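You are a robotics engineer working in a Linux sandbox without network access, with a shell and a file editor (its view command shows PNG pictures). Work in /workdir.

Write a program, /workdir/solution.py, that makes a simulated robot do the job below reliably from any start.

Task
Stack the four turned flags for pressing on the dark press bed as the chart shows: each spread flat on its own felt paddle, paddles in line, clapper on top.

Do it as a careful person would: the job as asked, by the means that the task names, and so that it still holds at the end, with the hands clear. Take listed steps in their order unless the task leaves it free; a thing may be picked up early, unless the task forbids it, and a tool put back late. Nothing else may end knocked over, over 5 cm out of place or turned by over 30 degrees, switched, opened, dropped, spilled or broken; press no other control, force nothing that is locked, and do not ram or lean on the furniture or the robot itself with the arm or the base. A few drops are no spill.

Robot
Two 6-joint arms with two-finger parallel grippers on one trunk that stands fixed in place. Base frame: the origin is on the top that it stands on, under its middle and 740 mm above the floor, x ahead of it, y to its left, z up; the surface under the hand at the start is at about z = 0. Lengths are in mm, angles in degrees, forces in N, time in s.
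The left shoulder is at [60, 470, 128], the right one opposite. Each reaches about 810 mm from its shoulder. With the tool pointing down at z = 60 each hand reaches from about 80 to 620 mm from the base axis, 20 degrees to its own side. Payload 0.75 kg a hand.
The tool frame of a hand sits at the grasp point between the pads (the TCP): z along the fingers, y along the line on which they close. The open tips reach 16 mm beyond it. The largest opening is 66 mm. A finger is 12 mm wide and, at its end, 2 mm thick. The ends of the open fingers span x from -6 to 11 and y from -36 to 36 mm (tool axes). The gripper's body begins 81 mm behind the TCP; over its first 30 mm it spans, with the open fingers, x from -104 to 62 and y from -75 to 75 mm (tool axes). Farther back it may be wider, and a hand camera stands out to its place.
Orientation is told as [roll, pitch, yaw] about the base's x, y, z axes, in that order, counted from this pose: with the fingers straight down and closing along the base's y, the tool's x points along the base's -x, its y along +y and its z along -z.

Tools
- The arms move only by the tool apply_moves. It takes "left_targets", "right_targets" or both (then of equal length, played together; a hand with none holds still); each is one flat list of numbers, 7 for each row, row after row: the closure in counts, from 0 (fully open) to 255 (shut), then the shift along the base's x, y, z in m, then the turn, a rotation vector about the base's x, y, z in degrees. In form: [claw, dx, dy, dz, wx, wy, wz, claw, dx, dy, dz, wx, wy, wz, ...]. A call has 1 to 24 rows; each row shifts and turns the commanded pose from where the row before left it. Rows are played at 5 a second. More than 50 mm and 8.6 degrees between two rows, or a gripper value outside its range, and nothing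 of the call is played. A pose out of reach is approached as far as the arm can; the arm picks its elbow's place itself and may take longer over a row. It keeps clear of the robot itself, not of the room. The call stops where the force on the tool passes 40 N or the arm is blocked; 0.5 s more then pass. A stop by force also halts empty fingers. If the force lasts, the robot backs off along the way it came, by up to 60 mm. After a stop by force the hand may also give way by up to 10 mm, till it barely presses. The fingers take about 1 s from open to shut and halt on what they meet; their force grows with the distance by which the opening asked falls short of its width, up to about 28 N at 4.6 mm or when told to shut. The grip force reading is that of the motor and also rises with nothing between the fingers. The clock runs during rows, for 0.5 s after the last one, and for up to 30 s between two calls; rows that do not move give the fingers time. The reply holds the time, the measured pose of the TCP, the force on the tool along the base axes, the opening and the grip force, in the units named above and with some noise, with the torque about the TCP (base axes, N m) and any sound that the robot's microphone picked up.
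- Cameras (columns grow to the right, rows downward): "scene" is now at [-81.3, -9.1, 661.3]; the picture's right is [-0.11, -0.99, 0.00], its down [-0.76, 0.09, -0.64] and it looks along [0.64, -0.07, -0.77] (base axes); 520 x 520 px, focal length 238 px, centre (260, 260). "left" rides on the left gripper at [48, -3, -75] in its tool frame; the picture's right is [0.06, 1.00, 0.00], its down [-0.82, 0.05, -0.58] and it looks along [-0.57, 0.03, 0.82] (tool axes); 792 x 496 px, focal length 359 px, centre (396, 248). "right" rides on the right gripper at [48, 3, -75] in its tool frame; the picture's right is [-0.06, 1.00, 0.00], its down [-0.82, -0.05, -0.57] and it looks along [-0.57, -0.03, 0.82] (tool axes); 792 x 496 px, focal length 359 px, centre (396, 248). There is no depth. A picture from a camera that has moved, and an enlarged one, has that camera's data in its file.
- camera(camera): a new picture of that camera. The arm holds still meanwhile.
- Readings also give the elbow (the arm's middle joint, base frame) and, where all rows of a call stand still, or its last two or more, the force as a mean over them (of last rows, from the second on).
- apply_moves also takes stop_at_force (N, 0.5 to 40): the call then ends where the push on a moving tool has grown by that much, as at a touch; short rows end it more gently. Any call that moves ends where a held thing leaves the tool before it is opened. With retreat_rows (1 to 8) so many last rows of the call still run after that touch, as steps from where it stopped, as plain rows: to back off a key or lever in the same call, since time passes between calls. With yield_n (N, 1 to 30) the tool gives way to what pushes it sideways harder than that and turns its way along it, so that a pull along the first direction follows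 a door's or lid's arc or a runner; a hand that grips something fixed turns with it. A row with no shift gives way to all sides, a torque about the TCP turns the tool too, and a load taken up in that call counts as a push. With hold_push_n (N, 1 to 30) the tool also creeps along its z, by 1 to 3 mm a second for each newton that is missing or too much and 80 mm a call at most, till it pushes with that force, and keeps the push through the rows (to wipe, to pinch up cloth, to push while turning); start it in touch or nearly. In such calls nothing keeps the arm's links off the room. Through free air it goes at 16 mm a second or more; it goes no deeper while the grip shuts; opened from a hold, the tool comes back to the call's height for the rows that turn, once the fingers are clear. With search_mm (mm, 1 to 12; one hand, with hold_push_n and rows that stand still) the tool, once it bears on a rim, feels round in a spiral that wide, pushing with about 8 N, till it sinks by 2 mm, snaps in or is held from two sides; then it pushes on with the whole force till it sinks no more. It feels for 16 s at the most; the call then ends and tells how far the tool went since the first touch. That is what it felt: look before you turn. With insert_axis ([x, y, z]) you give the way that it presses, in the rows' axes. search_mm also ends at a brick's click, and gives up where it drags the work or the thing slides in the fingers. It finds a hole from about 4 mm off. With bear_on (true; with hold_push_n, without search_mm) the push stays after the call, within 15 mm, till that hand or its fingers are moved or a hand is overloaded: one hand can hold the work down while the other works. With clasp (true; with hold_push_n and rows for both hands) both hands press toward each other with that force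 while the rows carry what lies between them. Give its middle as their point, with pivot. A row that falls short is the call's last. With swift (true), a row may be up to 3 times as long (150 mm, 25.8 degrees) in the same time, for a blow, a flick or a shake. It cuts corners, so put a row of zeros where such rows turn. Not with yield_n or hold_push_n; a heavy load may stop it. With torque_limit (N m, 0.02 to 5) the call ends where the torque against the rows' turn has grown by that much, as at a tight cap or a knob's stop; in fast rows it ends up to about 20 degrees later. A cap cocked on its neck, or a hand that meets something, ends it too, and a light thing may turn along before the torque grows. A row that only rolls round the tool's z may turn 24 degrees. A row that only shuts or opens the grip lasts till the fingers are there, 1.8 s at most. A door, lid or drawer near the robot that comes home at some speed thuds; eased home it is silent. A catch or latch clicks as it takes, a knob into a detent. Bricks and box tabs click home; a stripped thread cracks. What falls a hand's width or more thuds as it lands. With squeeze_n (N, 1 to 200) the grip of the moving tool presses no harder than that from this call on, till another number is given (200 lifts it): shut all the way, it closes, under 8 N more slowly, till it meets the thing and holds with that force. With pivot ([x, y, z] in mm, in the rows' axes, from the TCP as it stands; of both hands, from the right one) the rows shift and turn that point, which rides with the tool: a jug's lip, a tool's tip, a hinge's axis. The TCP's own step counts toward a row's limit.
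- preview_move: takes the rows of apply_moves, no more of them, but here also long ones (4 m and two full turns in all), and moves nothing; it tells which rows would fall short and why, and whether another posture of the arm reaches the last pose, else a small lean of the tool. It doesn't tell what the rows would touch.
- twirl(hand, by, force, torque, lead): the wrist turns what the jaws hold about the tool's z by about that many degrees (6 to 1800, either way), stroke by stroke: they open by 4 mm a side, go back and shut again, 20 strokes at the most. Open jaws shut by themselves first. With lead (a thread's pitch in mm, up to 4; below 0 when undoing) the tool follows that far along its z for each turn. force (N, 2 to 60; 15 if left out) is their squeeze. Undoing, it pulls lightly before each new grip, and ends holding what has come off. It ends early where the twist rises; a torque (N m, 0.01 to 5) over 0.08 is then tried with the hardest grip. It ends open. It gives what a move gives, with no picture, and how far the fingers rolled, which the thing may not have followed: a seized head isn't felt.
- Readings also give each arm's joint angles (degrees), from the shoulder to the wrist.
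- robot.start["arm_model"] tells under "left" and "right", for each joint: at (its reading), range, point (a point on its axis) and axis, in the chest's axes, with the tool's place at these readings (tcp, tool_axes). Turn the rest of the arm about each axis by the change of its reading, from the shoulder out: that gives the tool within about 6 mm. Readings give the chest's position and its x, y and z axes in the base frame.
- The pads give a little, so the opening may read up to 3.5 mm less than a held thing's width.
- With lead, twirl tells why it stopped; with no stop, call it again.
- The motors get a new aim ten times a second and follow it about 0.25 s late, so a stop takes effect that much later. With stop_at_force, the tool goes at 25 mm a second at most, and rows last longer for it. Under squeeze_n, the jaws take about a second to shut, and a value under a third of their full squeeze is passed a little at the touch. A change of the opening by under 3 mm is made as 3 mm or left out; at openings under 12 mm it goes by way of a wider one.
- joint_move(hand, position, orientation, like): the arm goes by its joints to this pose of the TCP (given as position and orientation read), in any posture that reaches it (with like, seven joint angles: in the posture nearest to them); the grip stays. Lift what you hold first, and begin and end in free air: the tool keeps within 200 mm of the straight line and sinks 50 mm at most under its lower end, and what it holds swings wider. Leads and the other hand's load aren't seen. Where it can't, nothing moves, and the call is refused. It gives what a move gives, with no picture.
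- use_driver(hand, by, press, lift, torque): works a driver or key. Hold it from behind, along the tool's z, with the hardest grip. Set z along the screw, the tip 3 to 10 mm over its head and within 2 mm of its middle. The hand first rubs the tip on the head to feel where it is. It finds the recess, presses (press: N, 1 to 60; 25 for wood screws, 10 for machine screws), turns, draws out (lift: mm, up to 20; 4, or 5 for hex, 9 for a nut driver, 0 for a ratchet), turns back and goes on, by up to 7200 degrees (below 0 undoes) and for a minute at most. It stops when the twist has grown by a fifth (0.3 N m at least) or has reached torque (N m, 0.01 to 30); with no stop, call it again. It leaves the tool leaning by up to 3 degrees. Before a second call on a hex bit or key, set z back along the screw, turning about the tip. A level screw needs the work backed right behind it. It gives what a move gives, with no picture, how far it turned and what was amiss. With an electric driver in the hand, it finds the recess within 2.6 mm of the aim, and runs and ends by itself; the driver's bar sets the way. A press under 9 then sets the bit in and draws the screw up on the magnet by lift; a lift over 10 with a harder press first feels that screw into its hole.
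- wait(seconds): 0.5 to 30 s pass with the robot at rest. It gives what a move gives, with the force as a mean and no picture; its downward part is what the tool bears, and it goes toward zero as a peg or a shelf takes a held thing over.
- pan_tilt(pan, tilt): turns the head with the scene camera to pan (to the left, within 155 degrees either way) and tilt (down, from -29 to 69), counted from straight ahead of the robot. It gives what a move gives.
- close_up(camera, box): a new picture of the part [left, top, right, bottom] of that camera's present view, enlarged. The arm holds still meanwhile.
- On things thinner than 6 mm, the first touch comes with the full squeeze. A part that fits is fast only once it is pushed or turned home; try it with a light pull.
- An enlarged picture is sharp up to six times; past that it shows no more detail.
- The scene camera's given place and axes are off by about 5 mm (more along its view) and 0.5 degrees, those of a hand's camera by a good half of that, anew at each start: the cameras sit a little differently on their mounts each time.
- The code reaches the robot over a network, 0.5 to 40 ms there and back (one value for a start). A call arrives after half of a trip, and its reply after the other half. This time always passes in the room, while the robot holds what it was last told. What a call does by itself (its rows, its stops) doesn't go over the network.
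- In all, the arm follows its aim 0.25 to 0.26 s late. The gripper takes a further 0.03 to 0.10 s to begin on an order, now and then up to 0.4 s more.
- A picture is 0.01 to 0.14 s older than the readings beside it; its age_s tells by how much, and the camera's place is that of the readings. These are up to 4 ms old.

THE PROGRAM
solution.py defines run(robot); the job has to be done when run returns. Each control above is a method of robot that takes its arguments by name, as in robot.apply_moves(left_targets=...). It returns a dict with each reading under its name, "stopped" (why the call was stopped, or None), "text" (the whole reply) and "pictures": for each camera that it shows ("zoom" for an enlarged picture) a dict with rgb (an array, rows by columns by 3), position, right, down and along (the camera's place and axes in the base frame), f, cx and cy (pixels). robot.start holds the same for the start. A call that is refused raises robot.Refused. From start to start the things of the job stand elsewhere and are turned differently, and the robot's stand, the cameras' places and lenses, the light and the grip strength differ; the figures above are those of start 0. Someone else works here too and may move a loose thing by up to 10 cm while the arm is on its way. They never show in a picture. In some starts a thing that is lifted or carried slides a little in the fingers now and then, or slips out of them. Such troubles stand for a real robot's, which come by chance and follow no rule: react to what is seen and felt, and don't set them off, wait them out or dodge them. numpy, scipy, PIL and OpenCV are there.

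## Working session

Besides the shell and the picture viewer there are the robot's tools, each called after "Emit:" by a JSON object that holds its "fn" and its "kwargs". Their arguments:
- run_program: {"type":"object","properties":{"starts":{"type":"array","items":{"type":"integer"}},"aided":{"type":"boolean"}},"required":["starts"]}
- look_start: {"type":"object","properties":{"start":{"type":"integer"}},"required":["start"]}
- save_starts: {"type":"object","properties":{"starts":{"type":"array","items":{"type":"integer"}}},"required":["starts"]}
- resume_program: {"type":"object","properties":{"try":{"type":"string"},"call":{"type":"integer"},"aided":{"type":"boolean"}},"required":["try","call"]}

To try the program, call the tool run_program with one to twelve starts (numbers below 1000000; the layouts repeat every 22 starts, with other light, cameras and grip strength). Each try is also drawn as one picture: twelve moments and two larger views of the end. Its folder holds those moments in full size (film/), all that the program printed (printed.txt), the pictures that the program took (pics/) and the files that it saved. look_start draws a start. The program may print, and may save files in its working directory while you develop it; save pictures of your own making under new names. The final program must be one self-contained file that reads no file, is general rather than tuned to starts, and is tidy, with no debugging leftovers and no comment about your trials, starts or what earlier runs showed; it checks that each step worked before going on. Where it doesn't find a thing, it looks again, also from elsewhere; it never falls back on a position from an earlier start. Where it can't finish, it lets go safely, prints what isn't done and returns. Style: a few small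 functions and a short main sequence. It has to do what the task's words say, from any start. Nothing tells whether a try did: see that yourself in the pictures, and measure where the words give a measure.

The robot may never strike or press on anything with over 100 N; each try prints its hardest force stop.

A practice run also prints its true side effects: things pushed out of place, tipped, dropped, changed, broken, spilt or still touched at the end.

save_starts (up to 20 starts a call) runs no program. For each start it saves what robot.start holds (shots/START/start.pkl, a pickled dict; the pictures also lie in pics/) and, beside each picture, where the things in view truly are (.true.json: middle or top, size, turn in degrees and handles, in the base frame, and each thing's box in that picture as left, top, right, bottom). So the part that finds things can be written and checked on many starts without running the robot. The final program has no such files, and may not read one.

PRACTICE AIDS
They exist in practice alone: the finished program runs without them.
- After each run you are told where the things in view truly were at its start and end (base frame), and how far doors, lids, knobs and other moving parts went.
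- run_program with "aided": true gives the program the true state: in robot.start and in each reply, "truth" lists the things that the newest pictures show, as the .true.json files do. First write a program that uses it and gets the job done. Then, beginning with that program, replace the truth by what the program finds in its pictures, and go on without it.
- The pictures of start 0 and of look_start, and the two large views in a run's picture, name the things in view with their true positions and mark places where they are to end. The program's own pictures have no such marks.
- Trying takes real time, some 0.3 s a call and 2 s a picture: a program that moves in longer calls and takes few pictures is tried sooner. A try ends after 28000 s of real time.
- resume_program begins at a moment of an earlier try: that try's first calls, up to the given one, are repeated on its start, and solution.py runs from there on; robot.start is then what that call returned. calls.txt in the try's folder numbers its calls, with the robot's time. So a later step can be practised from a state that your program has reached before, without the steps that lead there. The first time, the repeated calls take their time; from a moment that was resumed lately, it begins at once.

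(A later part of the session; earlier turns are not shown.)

View /workdir/tmp/a1.png

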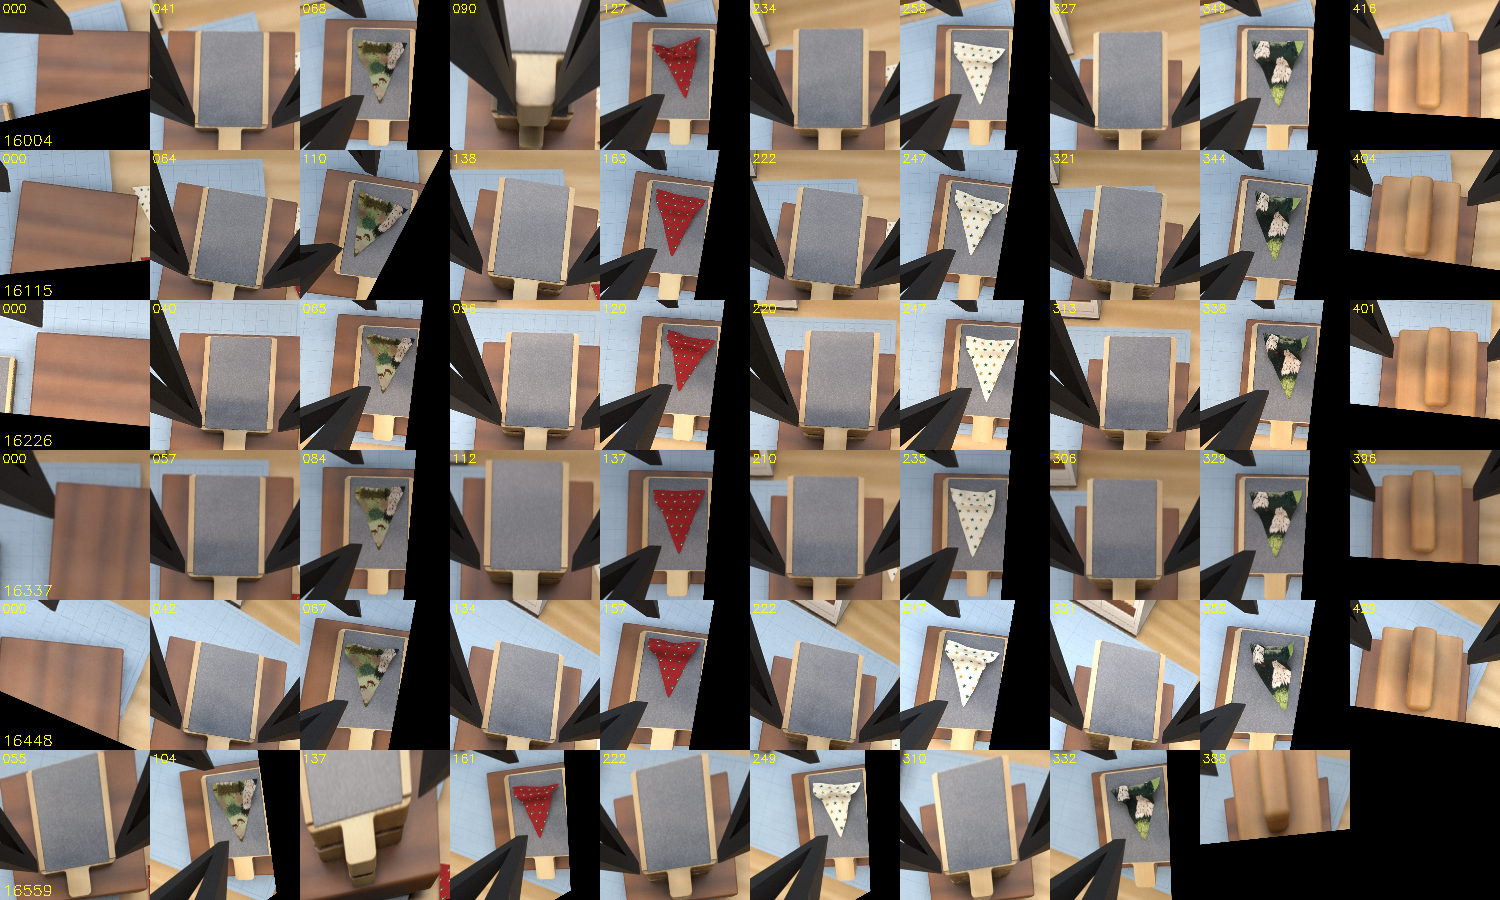

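View /workdir/tmp/a2.png

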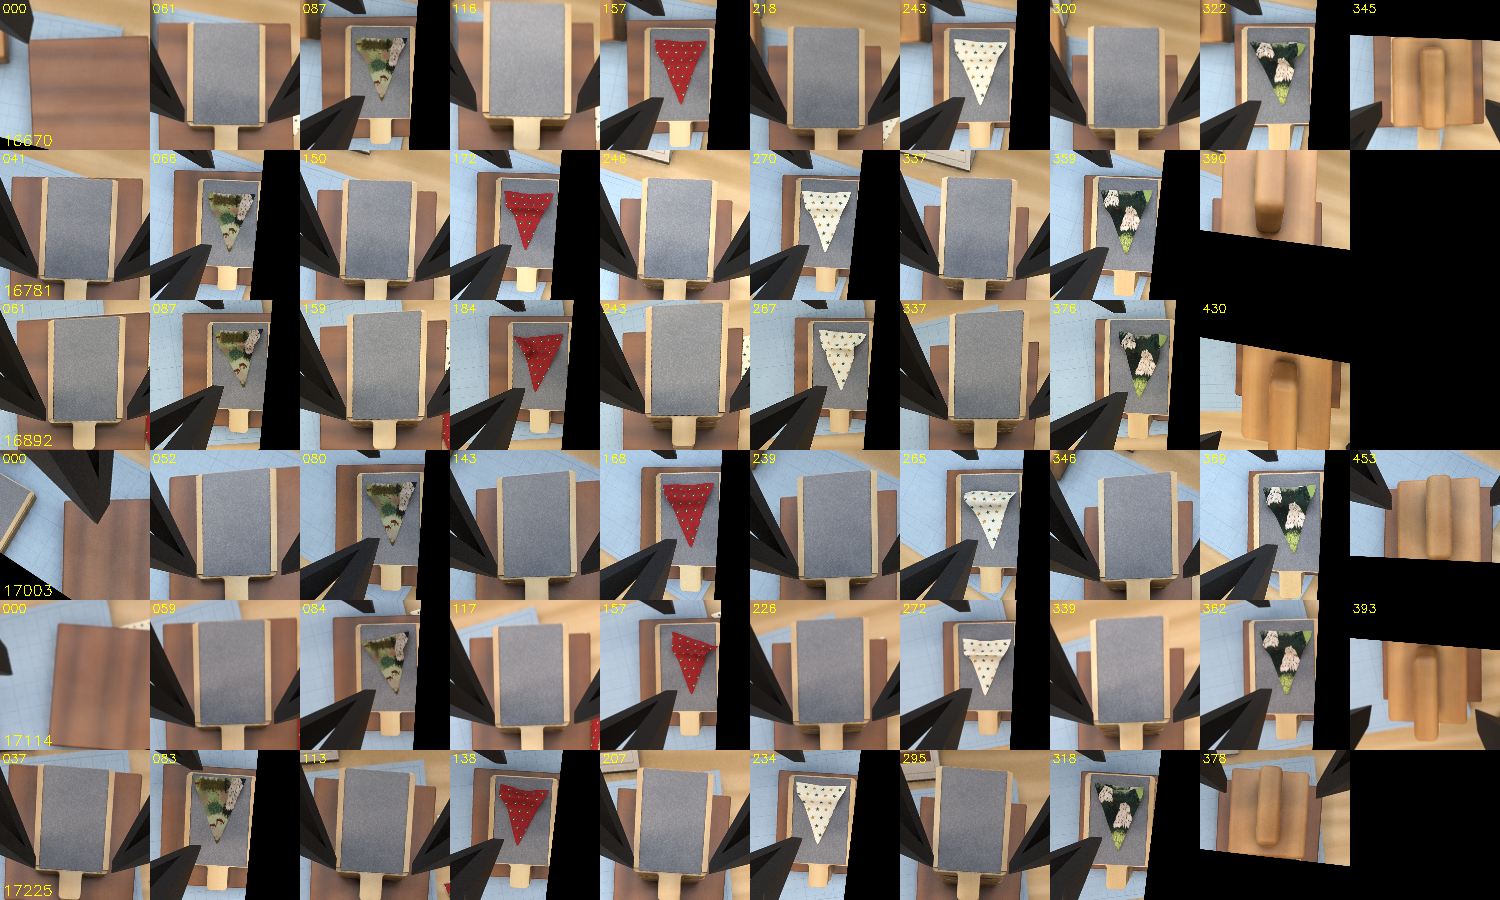

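```bash
cd /workdir && cat tmp/crop.py; python3 tmp/crop.py 4 070_start17114:157 070_start16004:127 070_start17003:265 070_start16448:352 070_start16448:157 070_start16892:184 070_start16226:120 070_start16559:332; cat runs/070_start17114/printed.txt
```

```text
# crop.py cols run:pic:l,t,r,b ...
import sys,glob,cv2,numpy as np
cols=int(sys.argv[1]); ims=[]
for a in sys.argv[2:]:
    run,c,*b=a.split(':'); im=cv2.imread(glob.glob(f'/workdir/runs/{run}/pics/{int(c):03d}_*.png')[0])
    if b: l,t,r,d=map(int,b[0].split(',')); im=im[t:d,l:r]
    im=cv2.resize(im,(400,300),interpolation=cv2.INTER_CUBIC); cv2.putText(im,run[9:]+' '+c,(5,20),0,.6,(0,255,255),2); ims.append(im)
ims+=[ims[0]*0]*(-len(ims)%cols)
cv2.imwrite('/workdir/tmp/a.png',np.vstack([np.hstack(ims[i:i+cols]) for i in range(0,len(ims),cols)]))
Looking again: the paddle has slipped in the fingers
While putting back: the paddle has slipped in the fingers
The stack is complete.
```

View /workdir/tmp/a.png

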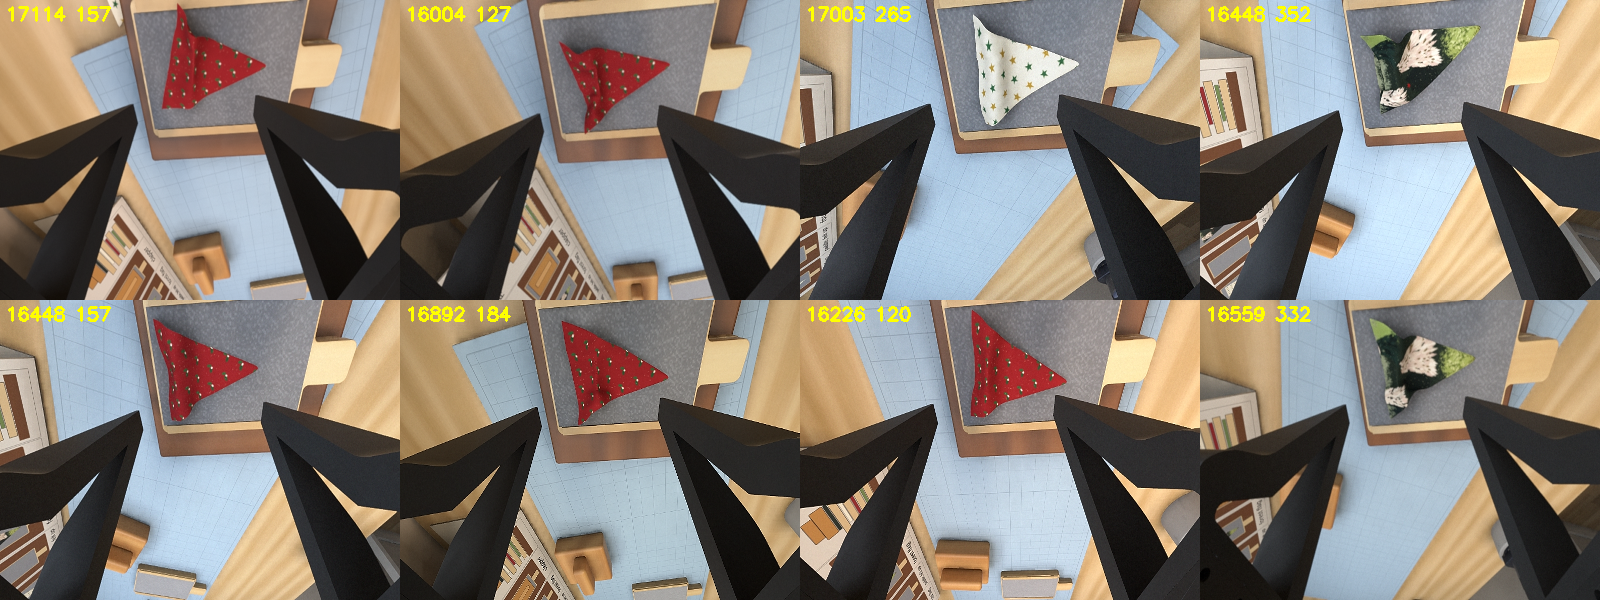

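View /workdir/runs/070_start17114/film.png

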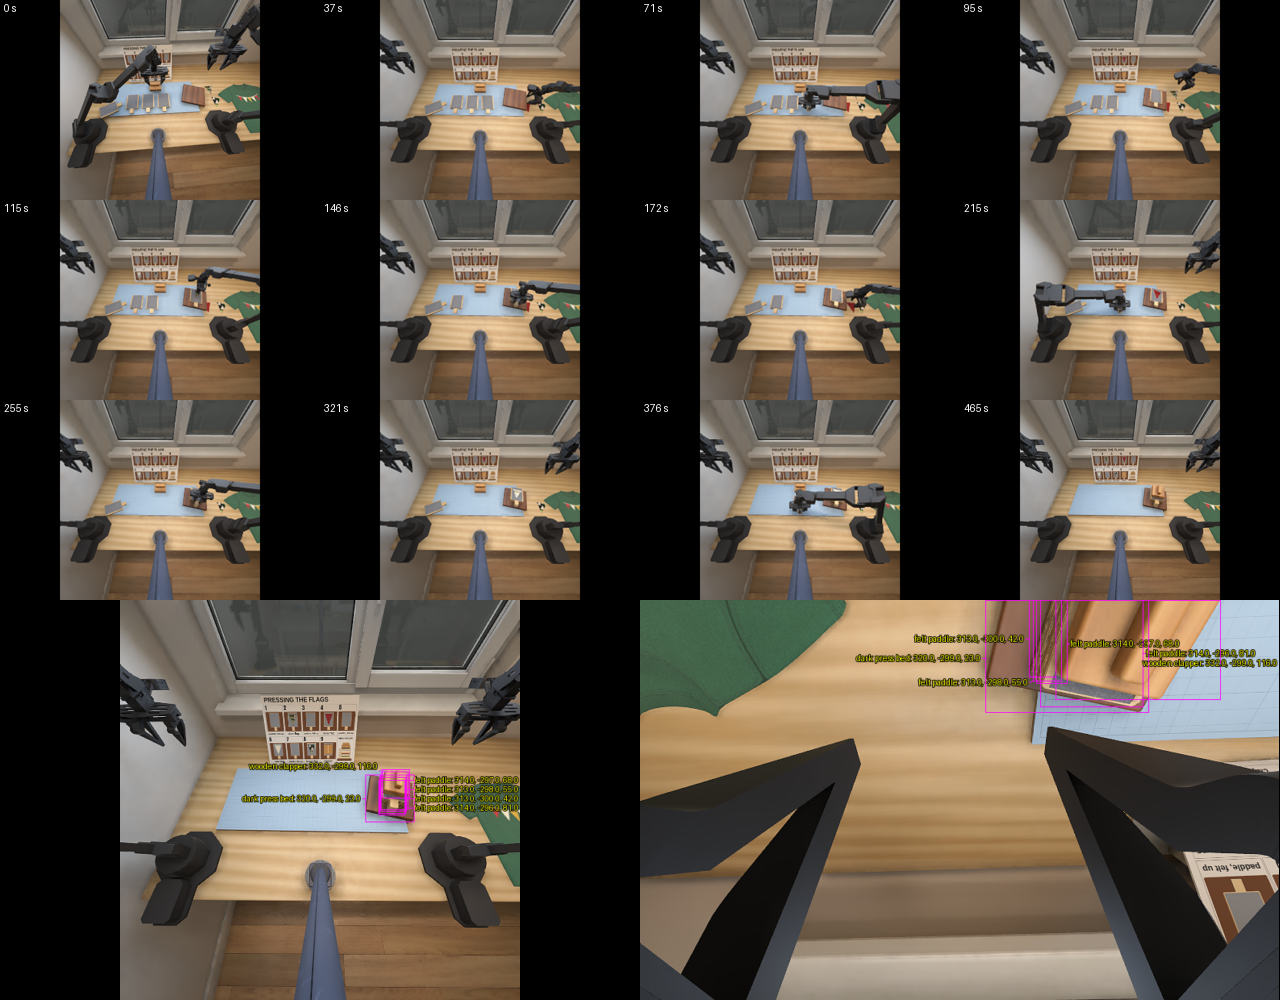

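```bash
cd /workdir && for r in 16226 16448 17003; do echo == $r; grep -n -i -B6 -A4 "left the tool" runs/070_start$r/calls.txt | cut -c1-220; done; head -5 runs/070_start16226/calls.txt | cut -c1-200
```

```text
== 16226
== 16448
== 17003
1 1.5 s apply_moves
2 2.6 s apply_moves
3 4.4 s apply_moves
4 5.5 s pan_tilt
5 5.5 s camera
```

```bash
cd /workdir && for r in 16226 16448 17003; do echo == $r; ls runs/070_start$r/pics | grep png | sed 's/.png//; s/_right/R/; s/_left/L/; s/_scene/S/; s/_zoom/Z/' | tr '\n' ' '; echo; done; cat src/c_arm.py
```

```text
== 16226
000L 000R 000S 006S 007Z 008Z 009Z 012R 015R 021R 024R 027R 040R 043R 045R 056R 058R 065R 068R 070R 076R 078R 082R 096R 099R 102R 111R 113R 120R 124L 126L 132L 139Z 140Z 141Z 144L 146L 151L 154L 159L 179L 181Z 182Z 183Z 186R 188R 191R 193R 195R 202R 204R 206R 220R 223R 225R 238R 241R 247R 251L 254L 259L 261L 263L 275L 277Z 278Z 279Z 283R 285R 290R 292R 295R 313R 316R 318R 329R 331R 338R 342L 344L 350L 353L 358L 367L 369Z 370Z 371Z 373R 375R 380R 382R 387R 401R 404Z 405Z 406Z 
== 16448
000L 000R 000S 006S 007Z 008Z 009Z 012R 015R 020R 023R 026R 042R 045R 047R 057R 060R 067R 072L 075L 081L 083L 085L 099L 102Z 103Z 104Z 106R 108R 114R 117R 120R 134R 138R 140R 148R 150R 157R 161L 163L 168L 170L 174L 188L 190Z 191Z 192Z 194R 197R 202R 204R 207R 222R 226R 228R 238R 240R 247R 250L 252L 264Z 265Z 266Z 268L 270L 276L 278L 280L 297L 299Z 300Z 301Z 304R 306R 312R 314R 317R 331R 334R 336R 343R 346R 352R 355L 357L 363L 366L 370L 391L 395Z 396Z 397Z 400R 402R 407R 409R 412R 429R 432Z 433Z 434Z 
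== 17003
000L 000R 000S 005S 006Z 007Z 008Z 011R 013R 022Z 023Z 024Z 027R 029R 035R 037R 041R 052R 055R 057R 070R 073R 080R 084L 086L 092L 094L 097L 109L 111Z 112Z 113Z 116R 118R 123R 126R 130R 143R 146R 149R 159R 161R 168R 171L 173L 179L 181L 186L 206L 208Z 209Z 210Z 213R 215R 220R 222R 226R 239R 242R 245R 256R 259R 265R 267L 270L 282L 284L 286L 292L 294L 299L 313L 316Z 317Z 318Z 322R 324R 329R 331R 334R 346R 349R 351R 360R 363R 369R 372L 374L 385Z 386Z 387Z 389L 391L 398L 400L 404L 418L 421Z 422Z 423Z 425R 427R 432R 434R 438R 453R 456Z 457Z 458Z 
# ---------------------------------------------------------------- arms

JOINTS = [0, 1, 3, 4, 5, 6]                           # the joints that move, of the seven read
SAG = np.array([0, 1.0, 0.35, 0, 0, 0])               # how far gravity draws each past its aim
PLAY = np.array([0.12, 0.8, 0.4, 0.15, 0.18, 0.12])   # how far friction holds each back
JOINT_DOUBT = np.array([0.5, 0.6, 0.6, 2, 1.2, 3])    # how far a joint may be from its reading
DRIFT = np.array([3, 3, 2.5, 0.35, 0.35, 0.35])       # what that leaves unexplained, per 300 mm
ELBOW_ROOM = 513                                      # beyond this y an elbow is too near the side wall
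WIDEST = 66
TIPS = pose(z=16)                                     # the hand, seen from between its fingertips
FINGER = np.array([*product((-6, 5), (0, 3), [-16]), *product((-21, 22), (5.5, 38), [42])])
RACK = np.array([*product((-25, 28), (7, 60), (43, 60))])
BODY = np.array([*product((-62, 20, 104), (-75, 0, 75), [81]), *product((-70, -40), (-20, 20), [60])])


def moving_parts(gap):
    """The corners of both fingers and of the racks that carry them."""
    return np.array([(part + (0, gap / 2, 0)) * (1, side, 1) for part in (FINGER, RACK) for side in (-1, 1)])


def fingertip_error(picture, mount):
    """How far from their given place the open fingertips appear to the hand's camera."""
    view, brightness = View(picture, np.eye(4), mount), cv2.GaussianBlur(picture["rgb"], (0, 0), 0.8).max(2)
    corners, rays = np.array([[-6, -33, -16], [-6, 33, -16]]), []
    for side, (column, row) in zip((-1, 1), view.project(corners).astype(int) - (45, 35)):
        window = brightness[row:row + 95, column:column + 90]
        dark = np.uint8(window < min(0.45 * np.percentile(window, 85), 75))
        labels = cv2.connectedComponents(cv2.morphologyEx(dark, cv2.MORPH_OPEN, np.ones((2, 2))))[1]
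        rows, columns = np.nonzero(labels == np.bincount(labels[labels > 0], minlength=1).argmax())
        tip = (rows + side * columns / 2).argmin()
        rays.append(mount[:3, :3] @ [*((column + columns[tip], row + rows[tip]) - view.centre) / view.focus, 1])
    depths = np.linalg.lstsq(np.c_[-rays[0], rays[1]], corners[1] - corners[0], rcond=None)[0]
    return mount[:3, 3] + depths @ rays / 2 - corners.mean(0)


class Arm:
    """One arm: its kinematics, moves that allow for friction, and its true pose as seen."""

    def __init__(self, robot, side):
        self.robot, self.side = robot, side
        model, chest = robot.start["arm_model"][side], robot.start["chest position"]
        self.home, self.limits, self.axes, self.pivots = (
            np.array(model[key], float)[JOINTS] for key in ("at", "range", "axis", "point"))
        self.axes /= norm(self.axes, axis=1)[:, None]
        self.pivots += chest
        self.at_home = self.read_pose(robot.start)
        self.mount = inv(self.at_home) @ camera_pose(robot.start["pictures"][side])
        self.tip_errors = [fingertip_error(robot.start["pictures"][side], self.mount)]
        self.no_go = []                        # poses of which it has fallen short
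        self.load = self.origin = None         # what it holds, and where that lay
        self.grip = self.first_grip = None     # the hand's pose on the load, now and when taken
        self.opening, self.way = WIDEST, np.array([0, 1, 1, 0, 0, 0])
        self.error = np.zeros(12)    # of each joint, then of the hand as a twist
        self.doubt = self.first_doubt = spread(*JOINT_DOUBT, 5, 5, 5, 0.4, 0.4, 0.4)
        self.read(robot.start)
        self.forget_aim()

    def read_pose(self, reply):
        roll, pitch, yaw = reply[self.side + "_orientation"]
        return pose(*reply[self.side + "_position"], yaw, pitch, roll)

    def read(self, reply):
        self.joints = np.array(reply[self.side + "_joint angles"])[JOINTS]
        self.gap, self.squeeze = reply[self.side + "_finger_gap"], reply[self.side + "_finger_force"]
        self.support = reply[self.side + "_contact_force"][2]
        self.refine(self.read_pose(reply))

    def refine(self, hand):
        joints = self.solve(hand, self.joints)
        if abs(joints - self.joints).max() < 2:
            self.joints = joints

    @property
    def holding(self):
        return self.gap > 0.9 and self.squeeze > 1.2

    def forward(self, joints):
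        """The hand's pose at these joint angles, and its twist for one degree of each."""
        chain, axes, pivots = np.eye(4), [], []
        for axis, pivot, angle in zip(self.axes, self.pivots, joints - self.home):
            axes.append(chain[:3, :3] @ axis)
            pivots.append(apply(chain, pivot))
            turn = rotation(axis * angle)
            chain = chain @ frame(pivot - turn @ pivot, turn)
        hand = chain @ self.at_home
        return hand, np.c_[np.radians(np.cross(axes, hand[:3, 3] - pivots)), axes].T

    def elbow(self, joints):
        waist, shoulder = (rotation(axis * angle) for axis, angle in zip(self.axes, (joints - self.home)[:2]))
        return self.pivots[1] + waist @ shoulder @ (self.pivots[2] - self.pivots[1])

    def solve(self, hand, joints):
        for _ in range(15):
            now, jacobian = self.forward(joints)
            step = np.linalg.lstsq(jacobian, between(now, hand), rcond=None)[0]
            joints = joints + np.clip(step, -25, 25)
            if abs(step).max() < 0.01:
                return joints
        return np.full(6, np.nan)

    def pose_at(self, joints):
        """Where the hand truly is at these readings, going by what its camera has seen."""
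        return nudged(self.forward(joints + self.error[:6])[0], self.error[6:])

    @property
    def pose(self):
        return self.pose_at(self.joints)

    def joints_for(self, hand, margin=(1, 1, 4, 1, 1, 1)):
        """The readings at which the hand truly has this pose, or None if it is out of reach."""
        x, y, z = apply(hand, (0, 0, 200)) - self.pivots[1]
        if norm((x, y, z)) > 630:
            return None
        bearing = np.degrees(np.arctan2(y, x))
        waist, roll = self.axes[0, 2] * np.array([bearing, wrapped(bearing - heading(hand))])
        joints = self.solve(nudged(hand, -self.error[6:]), np.array([waist, 15, 80, 0, 85, roll])) - self.error[:6]
        joints[5] = wrapped(joints[5])
        inside = (joints > self.limits[:, 0] + margin) & (joints < self.limits[:, 1] - margin)
        return joints if inside.all() else None

    def reachable(self, hand):
        """The pose, or if there is no straight way to it, one that is upright or a little nearer or farther."""
        inward = unit((self.pivots[1] - hand[:3, 3]) * (1, 1, 0))
        options = (pose(*way * inward) @ one for way in (0, 20, -20, 40, -40, 70, 100)
                   for one in (hand, pose(*hand[:3, 3], heading(hand))))
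        return next((one for one in options if self.line(self.joints, one) is not None), hand)

    def view(self):
        picture = self.robot.camera(camera=self.side)["pictures"][self.side]
        self.refine(camera_pose(picture) @ inv(self.mount))
        if self.gap > WIDEST - 1:
            self.tip_errors.append(fingertip_error(picture, self.mount))
        errors = [error for error in self.tip_errors if norm(error) < 16] or [np.zeros(3)]
        view = View(picture, self.pose, pose(*-np.median(errors, 0)) @ self.mount)
        for part in moving_parts(self.gap):
            view.mask(apply(self.pose, part))
        return view

    @property
    def error_effect(self):
        return np.c_[self.forward(self.joints)[1], np.eye(6)]

    @property
    def pose_doubt(self):
        return self.error_effect @ self.doubt @ self.error_effect.T

    def learn(self, correction, remaining):
        """Put a correction of the hand's pose down to errors of the joints (a Kalman step)."""
        gain = self.doubt @ self.error_effect.T @ inv(self.pose_doubt)
        self.doubt = self.doubt - gain @ (self.pose_doubt - remaining) @ gain.T
        self.error = self.error + gain @ correction

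    def forget_aim(self):
        """Estimate the commanded joints anew, after the robot has changed them by itself."""
        self.aim = self.joints - SAG + PLAY * self.way

    def play(self, twists, **options):
        """Play rows of shifts and turns; a stop is trouble."""
        rows = [[round(255 * (1 - self.opening / WIDEST)), *twist[:3] / 1000, *twist[3:]] for twist in twists]
        for first in range(0, len(rows), 24):
            targets = {self.side + "_targets": np.ravel(rows[first:first + 24]).tolist()}
            reply = self.robot.apply_moves(**targets, **options)
            self.read(reply)
            if reply["stopped"]:
                self.forget_aim()
                raise Trouble(f"the {self.side} arm was stopped: {reply['stopped']}")

    def line(self, start, hand, stride=30, pivot=(0, 0, 0)):
        """Joint angles that take a point of the hand along a straight line, gently at both ends.

        The hand turns about the vertical, so that a level load stays level.
        """
        goal = self.joints_for(hand)
        if goal is None:
            return None
        first, last = (self.forward(joints)[0] @ pose(*pivot) for joints in (start, goal))
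        by_joints = self.axes[0, 2] * ((goal - start)[0] - (goal - start)[5])
        turn = by_joints + wrapped(heading(last) - heading(first) - by_joints)
        shift, lean = np.split(between(first, frame(last[:3, 3], rotation((0, 0, -turn)) @ last[:3, :3])), 2)
        count, path = int(max(norm(shift) / stride, norm([turn, *lean / 2]) / 5.5)) + 1, [start]
        for part in (1 - np.cos(np.linspace(0, np.pi, count + 1)[1:])) / 2:
            axes = rotation((0, 0, part * turn)) @ rotation(part * lean) @ first[:3, :3]
            path.append(self.solve(frame(first[:3, 3] + part * shift - axes @ pivot, axes), path[-1]))
            inside = (path[-1] > self.limits[:, 0] - 1) & (path[-1] < self.limits[:, 1] + 1)
            if not inside.all() or self.elbow(path[-1])[1] > max(ELBOW_ROOM, self.elbow(start)[1] + 2):
                return None
        return path[1:]

    def follow(self, hand, stride, pivot=(0, 0, 0), **options):
        """Play a line to the pose, each joint aimed past its friction; returns the joints' miss."""
        path = self.line(self.joints, hand, stride, pivot)
        if path is None:
            raise Trouble(f"the {self.side} arm can't reach {hand[:3, 3].round()}")
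        twists, last = [], self.joints
        for joints in path:
            moving = abs(joints - last) > 0.12
            self.way, last = np.where(moving, np.sign(joints - last), self.way), np.where(moving, joints, last)
            aim = np.where(moving, joints - SAG + PLAY * self.way, self.aim)
            twist, self.aim = between(self.forward(self.aim)[0], self.forward(aim)[0]), aim
            parts = int(max(norm(twist[:3]) / 49, norm(twist[3:]) / 8.5)) + 1
            twists += [twist / parts] * parts
        travelled = sum(norm(twist[:3]) / 300 + norm(twist[3:]) / 90 for twist in twists)
        self.doubt = self.doubt + travelled * spread(*np.zeros(6), *DRIFT)
        self.play(twists, **options)
        return self.joints - path[-1]

    def move(self, hand, stride=30, within=12, pivot=(0, 0, 0)):
        """Go straight to the pose, and correct what is left down to about `within` mm, unless the hand touches down."""
        for bearable in (35, 20, 20, within + 7):
            lag = self.follow(hand, stride, pivot)
            self.aim = self.aim + 0.6 * lag.clip(-1.5, 1.5)
            miss, borne = between(self.pose, hand), self.support > 15
            miss = max(norm(miss[:3]), 2.5 * norm(miss[3:]))
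            if borne:
                self.follow(raised(self.pose, 2), 4)
            if miss > (within + 7 if borne else bearable):
                self.forget_aim()
                self.no_go.append(hand)
                raise Trouble(f"the {self.side} arm fell short of {hand[:3, 3].round()}")
            if borne or miss < within:
                return

    def touch_down(self, hand, force):
        """Sink onto a pose in short steps until something bears the hand, then push steadily."""
        self.move(raised(hand, 11), 8, within=1.5)
        free = min(self.support, 5)
        for height in (6, *range(4, -11, -1)):
            self.follow(raised(hand, height), 4)
            if self.support > max(free, 3) + 3:
                break
        self.press(force, 4)

    def press(self, force, rows, **options):
        """Hold a steady push on what is below."""
        before = self.pose
        self.play([np.zeros(6)] * rows, hold_push_n=force, insert_axis=[0, 0, -1], **options)
        self.aim = self.solve(raised(self.forward(self.aim)[0], (self.pose - before)[2, 3]), self.aim)

    def fingers(self, opening):
        if opening != self.opening:
            self.opening = opening
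            self.play([np.zeros(6)], squeeze_n=200)
```

```bash
cd /workdir && python3 tmp/crop.py 4 070_start16226:132 070_start16226:139 070_start16226:144 070_start16226:146 070_start16448:252 070_start16448:264 070_start16448:268 070_start16448:270 070_start17003:270 070_start17003:282 070_start17003:284 070_start17003:286 070_start17003:374 070_start17003:385 070_start17003:389 070_start17003:391
```

```text
(no output)
```

View /workdir/tmp/a.png

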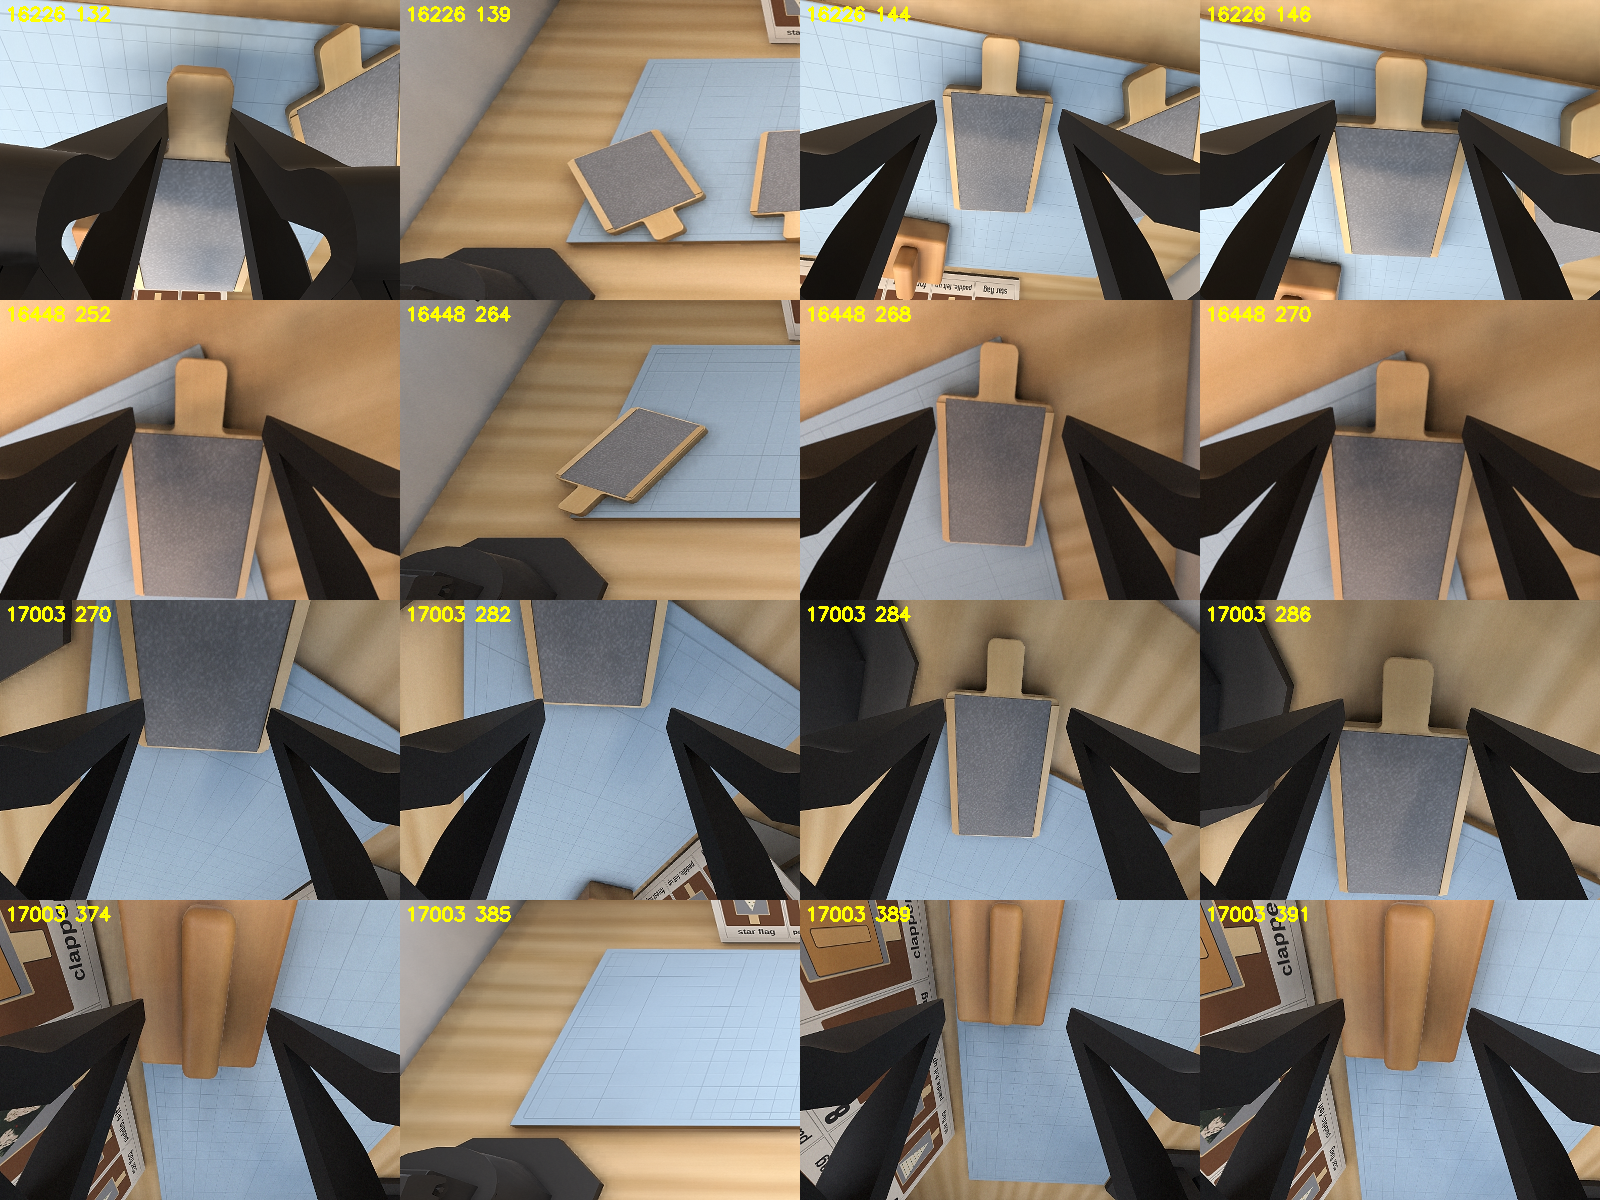

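```bash
cd /workdir && cat src/b_vision.py
```

```text
# ---------------------------------------------------------------- the things

# Colours as (log red/blue, log red/green, log brightness), counted from the table top's.
COLOUR_GAIN = np.array([1.0, 1.5, 0.45])
COLOURS = {name: COLOUR_GAIN * value for name, value in dict(
    table=(0, 0, 0), board=(-0.6, -0.26, -0.04), bed=(0.04, 0.12, -0.4), wood=(0, 0, 0.15),
    felt=(-0.42, -0.15, -0.25), clapper=(0.23, 0.12, -0.3), deer=(-0.07, -0.07, -0.47),
    holly=(0.75, 1, -0.84), star=(-0.27, -0.11, 0.23), forest=(-0.25, -0.19, -0.85)).items()}


class Shape:
    """Outline and bulk of one kind of thing, in a frame at the middle of its underside.

    edges: (start, end, height seen from outside, from inside, colour inside, outside or None)
    boxes: (least x, greatest x, half width, height, colour on top)
    give: how far the true edges may be from these
    """

    def __init__(self, edges, boxes, yaws, give=1):
        self.edges, self.boxes, self.yaws, self.give = edges, boxes, yaws, give
        self.lines = []
        for start, end, *_ in edges:
            along = np.subtract(end, start)
            points = np.linspace(start, end, int(norm(along) / 4) + 1)
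            self.lines.append((np.c_[points, np.zeros(len(points))],
                               np.array([along[1], -along[0], 0]) / norm(along)))
        self.rim = np.vstack([points for points, _ in self.lines])


def sides(back, front, half, trim, which, *looks):
    """Edges of a rectangle, short of its corners: front, left, back, right."""
    ends = {"f": ((front, trim - half), (front, half - trim)), "l": ((front - trim, half), (back + trim, half)),
            "b": ((back, half - trim), (back, trim - half)), "r": ((back + trim, -half), (front - trim, -half))}
    return [(*ends[side], *looks) for side in which]


def flag_shape(colour, crease=0):
    """A pennant, shortened by what the crease of a pinch takes up."""
    side = np.array([[-62, 1.8], [-5, 23.4], [25, 34.8], [30, 36.7]]) + np.outer((1, 1, -1, -1), (crease / 2, 0))
    side, base = side if crease else side[[0, 3]], 33.3 - crease / 2
    ends = [((base, -34), (base, 34)), *zip(side[1:], side), *zip(side * (1, -1), side[1:] * (1, -1))]
    return Shape([(*pair, 1, 1, colour, None) for pair in ends], [], range(0, 360, 5), 1 + crease / 4)


FELT_EDGES = (sides(-66, 66, 42.2, 5, "lr", 13, 10.7, "felt", "wood")
              + sides(-66, 66, 42.2, 5, "bf", 10.7, 9, "felt", "wood"))
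SHAPES = {
    "board": Shape(sides(-160, 160, 380, 5, "flbr", 12, 12, "board", None),
                   [(-160, 160, 380, 12, "board")], range(-12, 13)),
    "bed": Shape(sides(-93.5, 93.5, 93.5, 8, "flbr", 3.5, 22.5, "bed", None),
                 [(-95, 95, 95, 24, "bed")], range(-45, 45, 3)),
    "felt": Shape(FELT_EDGES[:3], [], []),
    "paddle": Shape(FELT_EDGES + sides(-67.5, 67.5, 49.7, 8, "lr", 0.5, 13, "wood", None)
                    + sides(-103.5, -67.5, 15, 5, "lbr", 0, 10, "wood", None),
                    [(-67.5, 67.5, 50, 13, "felt"), (-103.5, -67.5, 15, 10, "wood")], range(0, 360, 5)),
    "clapper": Shape(sides(-51, 51, 46, 8, "flbr", 2, 27, "clapper", None),
                     [(-52, 52, 47, 30, "clapper"), (-42, 42, 13, 56, "clapper")], range(0, 180, 5)),
    **{name: flag_shape(name) for name in CHART_ORDER}}
CREASED = {name: flag_shape(name, 11) for name in CHART_ORDER}    # flags that have been pinched
ROOMY_PADDLE = Shape(FELT_EDGES, [(-77, 77, 59, 13, "felt"), (-113, -67, 24, 13, "wood")], [])

KNOWN = spread(1.5, 1.5, 0.5, 0.3, 0.3, 0.8)
FLAT = spread(5, 5, 0.5, 0.3, 0.3, 4)
FREE = spread(5, 5, 3, 4, 4, 4)
STEADY = spread(*[0.1] * 6)


class Thing:
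    def __init__(self, kind, where, shape=None):
        self.kind, self.shape, self.pose = kind, shape or SHAPES[kind], where
        self.matched = self.shown = 0

    @property
    def place(self):
        return self.pose[:3, 3]

    @property
    def rim(self):
        return apply(self.pose, self.shape.rim)

    @property
    def confirmed(self):
        """Whether the last picture showed its outline where it was expected."""
        return self.matched >= max(10, 0.55 * self.shown)

    def distance(self, points):
        """How far outside its footprint the points lie, for each of its boxes."""
        x, y, _ = np.moveaxis(apply(inv(self.pose), points), -1, 0)
        return [np.maximum(np.maximum(back - x, x - front), abs(y) - half)
                for back, front, half, *_ in self.shape.boxes]

    def hides(self, eye, points):
        eye, points = apply(inv(self.pose), eye), apply(inv(self.pose), points)
        hidden, ray = np.zeros(points.shape[:-1], bool), points - eye + 1e-6
        short = 1 - 6 / norm(ray, axis=-1)
        for back, front, half, height, _ in self.shape.boxes:
            one = (np.array([back - 1, -half - 1, 1]) - eye) / ray
            other = (np.array([front + 1, half + 1, height]) - eye) / ray
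            hidden |= np.minimum(one, other).max(-1) < np.minimum(np.maximum(one, other).min(-1), short)
        return hidden


def ground(things, points, below=np.inf, margin=0):
    """Height and colour of the top surface at the points, of things that stand below a height."""
    height = np.zeros(np.shape(points)[:-1])
    colour = np.zeros(np.shape(points))
    for thing in things:
        if thing.place[2] < below:
            for box, distance in zip(thing.shape.boxes, thing.distance(points)):
                over = (distance < margin) & (thing.place[2] + box[3] > height)
                height = np.where(over, thing.place[2] + box[3], height)
                colour = np.where(over[..., None], COLOURS[box[4]], colour)
    return height, colour


# ---------------------------------------------------------------- pictures

class View:
    """A picture, taken by a camera that is mounted on some carrier."""

    def __init__(self, picture, carrier, mount):
        self.carrier, self.mount = carrier, mount
        self.focus, self.centre = picture["f"], np.array([picture["cx"], picture["cy"]]) - 0.5
        logs = np.log(cv2.GaussianBlur(picture["rgb"].astype(np.float32), (0, 0), 1) + 12)
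        red, green, blue = np.moveaxis(logs, -1, 0)
        self.colours = (np.dstack([red - blue, red - green, logs.mean(2)]) * COLOUR_GAIN).astype(np.float32)
        self.clear = np.pad(np.ones(np.subtract(red.shape, 6), np.float32), 3)

    @property
    def camera(self):
        return self.carrier @ self.mount

    @property
    def eye(self):
        return self.camera[:3, 3]

    def project(self, points):
        local = apply(inv(self.camera), points)
        return self.centre + self.focus * local[..., :2] / np.maximum(local[..., 2:], 1)

    def mask(self, points):
        outline = cv2.convexHull(self.project(points).astype(np.int32))
        cv2.fillConvexPoly(self.clear, outline, 0)
        cv2.polylines(self.clear, [outline], True, 0, 6)

    def shows(self, points, things):
        shown = sample(cv2.erode(self.clear, np.ones((7, 7))), self.project(points)) > 0.99
        for thing in things:
            shown &= ~thing.hides(self.eye, points)
        return shown


def grid(where, half_length, half_width, pitch):
    """Points that cover a rectangle in the plane of a pose."""
    x, y = np.meshgrid(np.arange(-half_length, half_length + 1, pitch), np.arange(-half_width, half_width + 1, pitch))
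    return apply(where, np.dstack([x, y, 0 * x]))


def patches(marked):
    """The marked cells of a grid without specks, numbered by the patch that they belong to."""
    return cv2.connectedComponents(cv2.morphologyEx(np.uint8(marked), cv2.MORPH_OPEN, np.ones((3, 3))))[1]


def camera_pose(picture):
    axes = np.c_[picture["right"], picture["down"], picture["along"]]
    left, _, right = np.linalg.svd(axes)
    return frame(picture["position"], left @ right)


def sample(image, pixels):
    grid = np.atleast_2d(pixels[..., 0]).astype(np.float32), np.atleast_2d(pixels[..., 1]).astype(np.float32)
    return cv2.remap(image, *grid, cv2.INTER_LINEAR).reshape(pixels.shape[:-1] + image.shape[2:])


def unit(vectors):
    return vectors / (norm(vectors, axis=-1, keepdims=True) + 1e-9)


def backdrop(view, things, points, level):
    """The colours seen past the points, of what lies no higher than a level."""
    height, rays = np.full(len(points), level), points - view.eye
    for _ in range(3):
        spots = view.eye + rays * ((height - view.eye[2]) / np.minimum(rays[:, 2], -1))[:, None]
        top, colours = ground(things, spots, level - 7)
        height = np.minimum(top, height)
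    return colours


def outline(view, thing, things):
    """Points of a thing's edges that the view shows: places, outward normals, colour steps."""
    parts = []
    for (points, normal), (_, _, low, high, inside, outside) in zip(thing.shape.lines, thing.shape.edges):
        points, normal = apply(thing.pose, points), thing.pose[:3, :3] @ normal
        points = points + thing.pose[:3, 2] * (low if (view.eye - points[0]) @ normal > 0 else high)
        beyond = COLOURS[outside] if outside else backdrop(view, things, points + 2 * normal, thing.place[2])
        parts.append(np.c_[points, np.broadcast_to(normal, points.shape),
                           np.broadcast_to(COLOURS[inside] - beyond, points.shape)])
    parts = np.vstack(parts)
    return parts[view.shows(parts[:, :3], [other for other in things if other is not thing])]


def edge_offsets(view, pixels, across, steps, reach):
    """How many pixels along `across` each expected colour step is found; nan if it is not."""
    span = np.arange(-int(reach.max()) - 3, int(reach.max()) + 4)
    lines = pixels[:, None] + span[:, None] * across[:, None]
    level = np.einsum("ijk,ik->ij", sample(view.colours, lines), unit(steps))
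    level[sample(view.clear, lines) < 0.99] = np.nan
    drop = (level[:, :-4] + level[:, 1:-3] - level[:, 3:-1] - level[:, 4:]) / 2
    before, peak, after, span = drop[:, :-2], drop[:, 1:-1], drop[:, 2:], span[3:-3]
    plain = 0.35 * norm(steps, axis=1, keepdims=True).clip(0.2)
    found = (peak > 0.3 * plain) & (peak >= before) & (peak > after) & (abs(span) <= reach[:, None])
    merit = np.where(found, np.minimum(peak / plain, 1 + peak / plain / 10) * (1.5 - abs(span) / reach[:, None] / 2), 0)
    best = np.arange(len(pixels)), merit.argmax(1)
    shift = 0.5 * (before - after)[best] / np.minimum((before - 2 * peak + after)[best], -1e-6)
    return np.where(found[best], span[best[1]] + shift, np.nan)


def fit(view, things, slack, camera_doubt=STEADY):
    """Fit the view's carrier and the things in `slack` to the edges in the picture.

    Returns the carrier's correction, what doubt remains about it, and the things' fitted poses.
    """
    doubt = block_diag(camera_doubt, *slack.values())
    prior, change = inv(doubt), np.zeros(len(doubt))
    carrier, copies = view.carrier, {thing: Thing(thing.kind, thing.pose, thing.shape) for thing in slack}
    scene = [copies.get(thing, thing) for thing in things]
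    certainty = prior
    for width in (2.5, 2, 1.3, 0.8, 0.4, 0.2, 0.1):
        outlines = [outline(view, copy, scene) for copy in copies.values()]
        owner = np.repeat(np.arange(len(outlines)), [len(part) for part in outlines])
        points, normals, steps = np.hsplit(np.vstack(outlines), 3)
        if not len(points):
            owner = close = np.zeros(0, int)
            break
        pixels = view.project(points)
        slope = np.stack([view.project(points + step) - pixels for step in np.eye(3)], -1)
        along = np.einsum("ijk,ik->ij", slope, np.cross(normals, (0, 0, 1)))
        across = unit(along[:, ::-1] * (1, -1))
        across *= np.sign(np.einsum("ijk,ik,ij->i", slope, normals, across))[:, None]
        pull = np.einsum("ij,ijk->ik", across, slope)
        rows = np.zeros((len(points), len(slack) + 1, 6))
        middles = np.array([copy.place for copy in copies.values()])[owner]
        rows[:, 0] = -np.c_[pull, np.radians(np.cross(points - view.carrier[:3, 3], pull))]
        rows[np.arange(len(points)), owner + 1] = np.c_[pull, np.radians(np.cross(points - middles, pull))]
        rows = rows.reshape(len(points), -1)
        give = np.array([thing.shape.give for thing in slack])[owner] * norm(pull, axis=1)
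        reach = np.maximum(width * np.sqrt((rows @ doubt * rows).sum(1)), give - 1).clip(3, 60)
        offsets = edge_offsets(view, pixels, across, steps, reach)
        found, offsets, step = ~np.isnan(offsets), np.nan_to_num(offsets), np.zeros(len(doubt))
        for _ in range(4):
            weights = 0.25 * found / (1 + (4 * (offsets - rows @ step) / reach) ** 2)
            certainty = rows.T * weights @ rows + prior
            step = np.linalg.solve(certainty, rows.T @ (weights * offsets) - prior @ change)
        close = found & (abs(offsets - rows @ step) < give.clip(1.3))
        change += step
        view.carrier = nudged(carrier, change[:6])
        for (thing, copy), twist in zip(copies.items(), change[6:].reshape(-1, 6)):
            copy.pose = nudged(thing.pose, twist)
    for index, thing in enumerate(slack):
        thing.matched, thing.shown = close[owner == index].sum(), (owner == index).sum()
    return change[:6], inv(certainty)[:6, :6], {thing: copy.pose for thing, copy in copies.items()}


def candidates(view, things, shape, height, area, count):
    """The poses in an area at which a shape's outline fits the view best."""
    pitch = 2.5
    pad = int(abs(shape.rim).max() * 1.5 / pitch)
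    xs, ys = np.arange(*area[:2], pitch), np.arange(*area[2:], pitch)
    floor = np.dstack([*np.meshgrid(xs, ys, indexing="ij"), np.full((len(xs), len(ys)), height)])
    beneath, toward = ground(things, floor, height - 7)[1], (view.eye - floor).astype(np.float32)

    def slopes(level, inside, outside):
        points = floor + (0, 0, level)
        colours = cv2.GaussianBlur(sample(view.colours, view.project(points)), (0, 0), 0.9)
        step = unit(COLOURS[inside] - (COLOURS[outside] if outside else beneath))
        slope = np.array([(part * step).sum(-1) for part in np.gradient(-colours, axis=(0, 1))])
        shown = cv2.erode(view.shows(points, things).astype(np.float32), np.ones((3, 3)))
        return np.float32([*slope / np.sqrt((slope ** 2).sum(0) + 0.025 ** 2), shown])

    layers = {key: slopes(*key) for key in {(level, *edge[4:]) for edge in shape.edges for level in edge[2:4]}}
    best, best_yaw = np.zeros((2, *floor.shape[:2]), np.float32)
    for yaw in shape.yaws:
        score, turned = np.zeros_like(best), pose(yaw=yaw)
        for (points, normal), (_, _, low, high, *colours) in zip(shape.lines, shape.edges):
            normal = np.float32(apply(turned, normal))
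            x, y, shown = np.where(toward @ normal > 0, layers[low, *colours], layers[high, *colours])
            merit = np.pad(shown * ((x * normal[0] + y * normal[1]).clip(0) ** 3 - 0.3), pad)
            for i, j in np.round(apply(turned, points[::2])[:, :2] / pitch).astype(int) + pad:
                score += merit[i:i + len(xs), j:j + len(ys)]
        best_yaw[score > best] = yaw
        best = np.maximum(best, score)
    poses = []
    for _ in range(count):
        i, j = np.unravel_index(best.argmax(), best.shape)
        if best[i, j] > 2:
            poses.append(pose(xs[i], ys[j], height, best_yaw[i, j]))
        cv2.circle(best, (int(j), int(i)), 16, 0, -1)
    return poses
```

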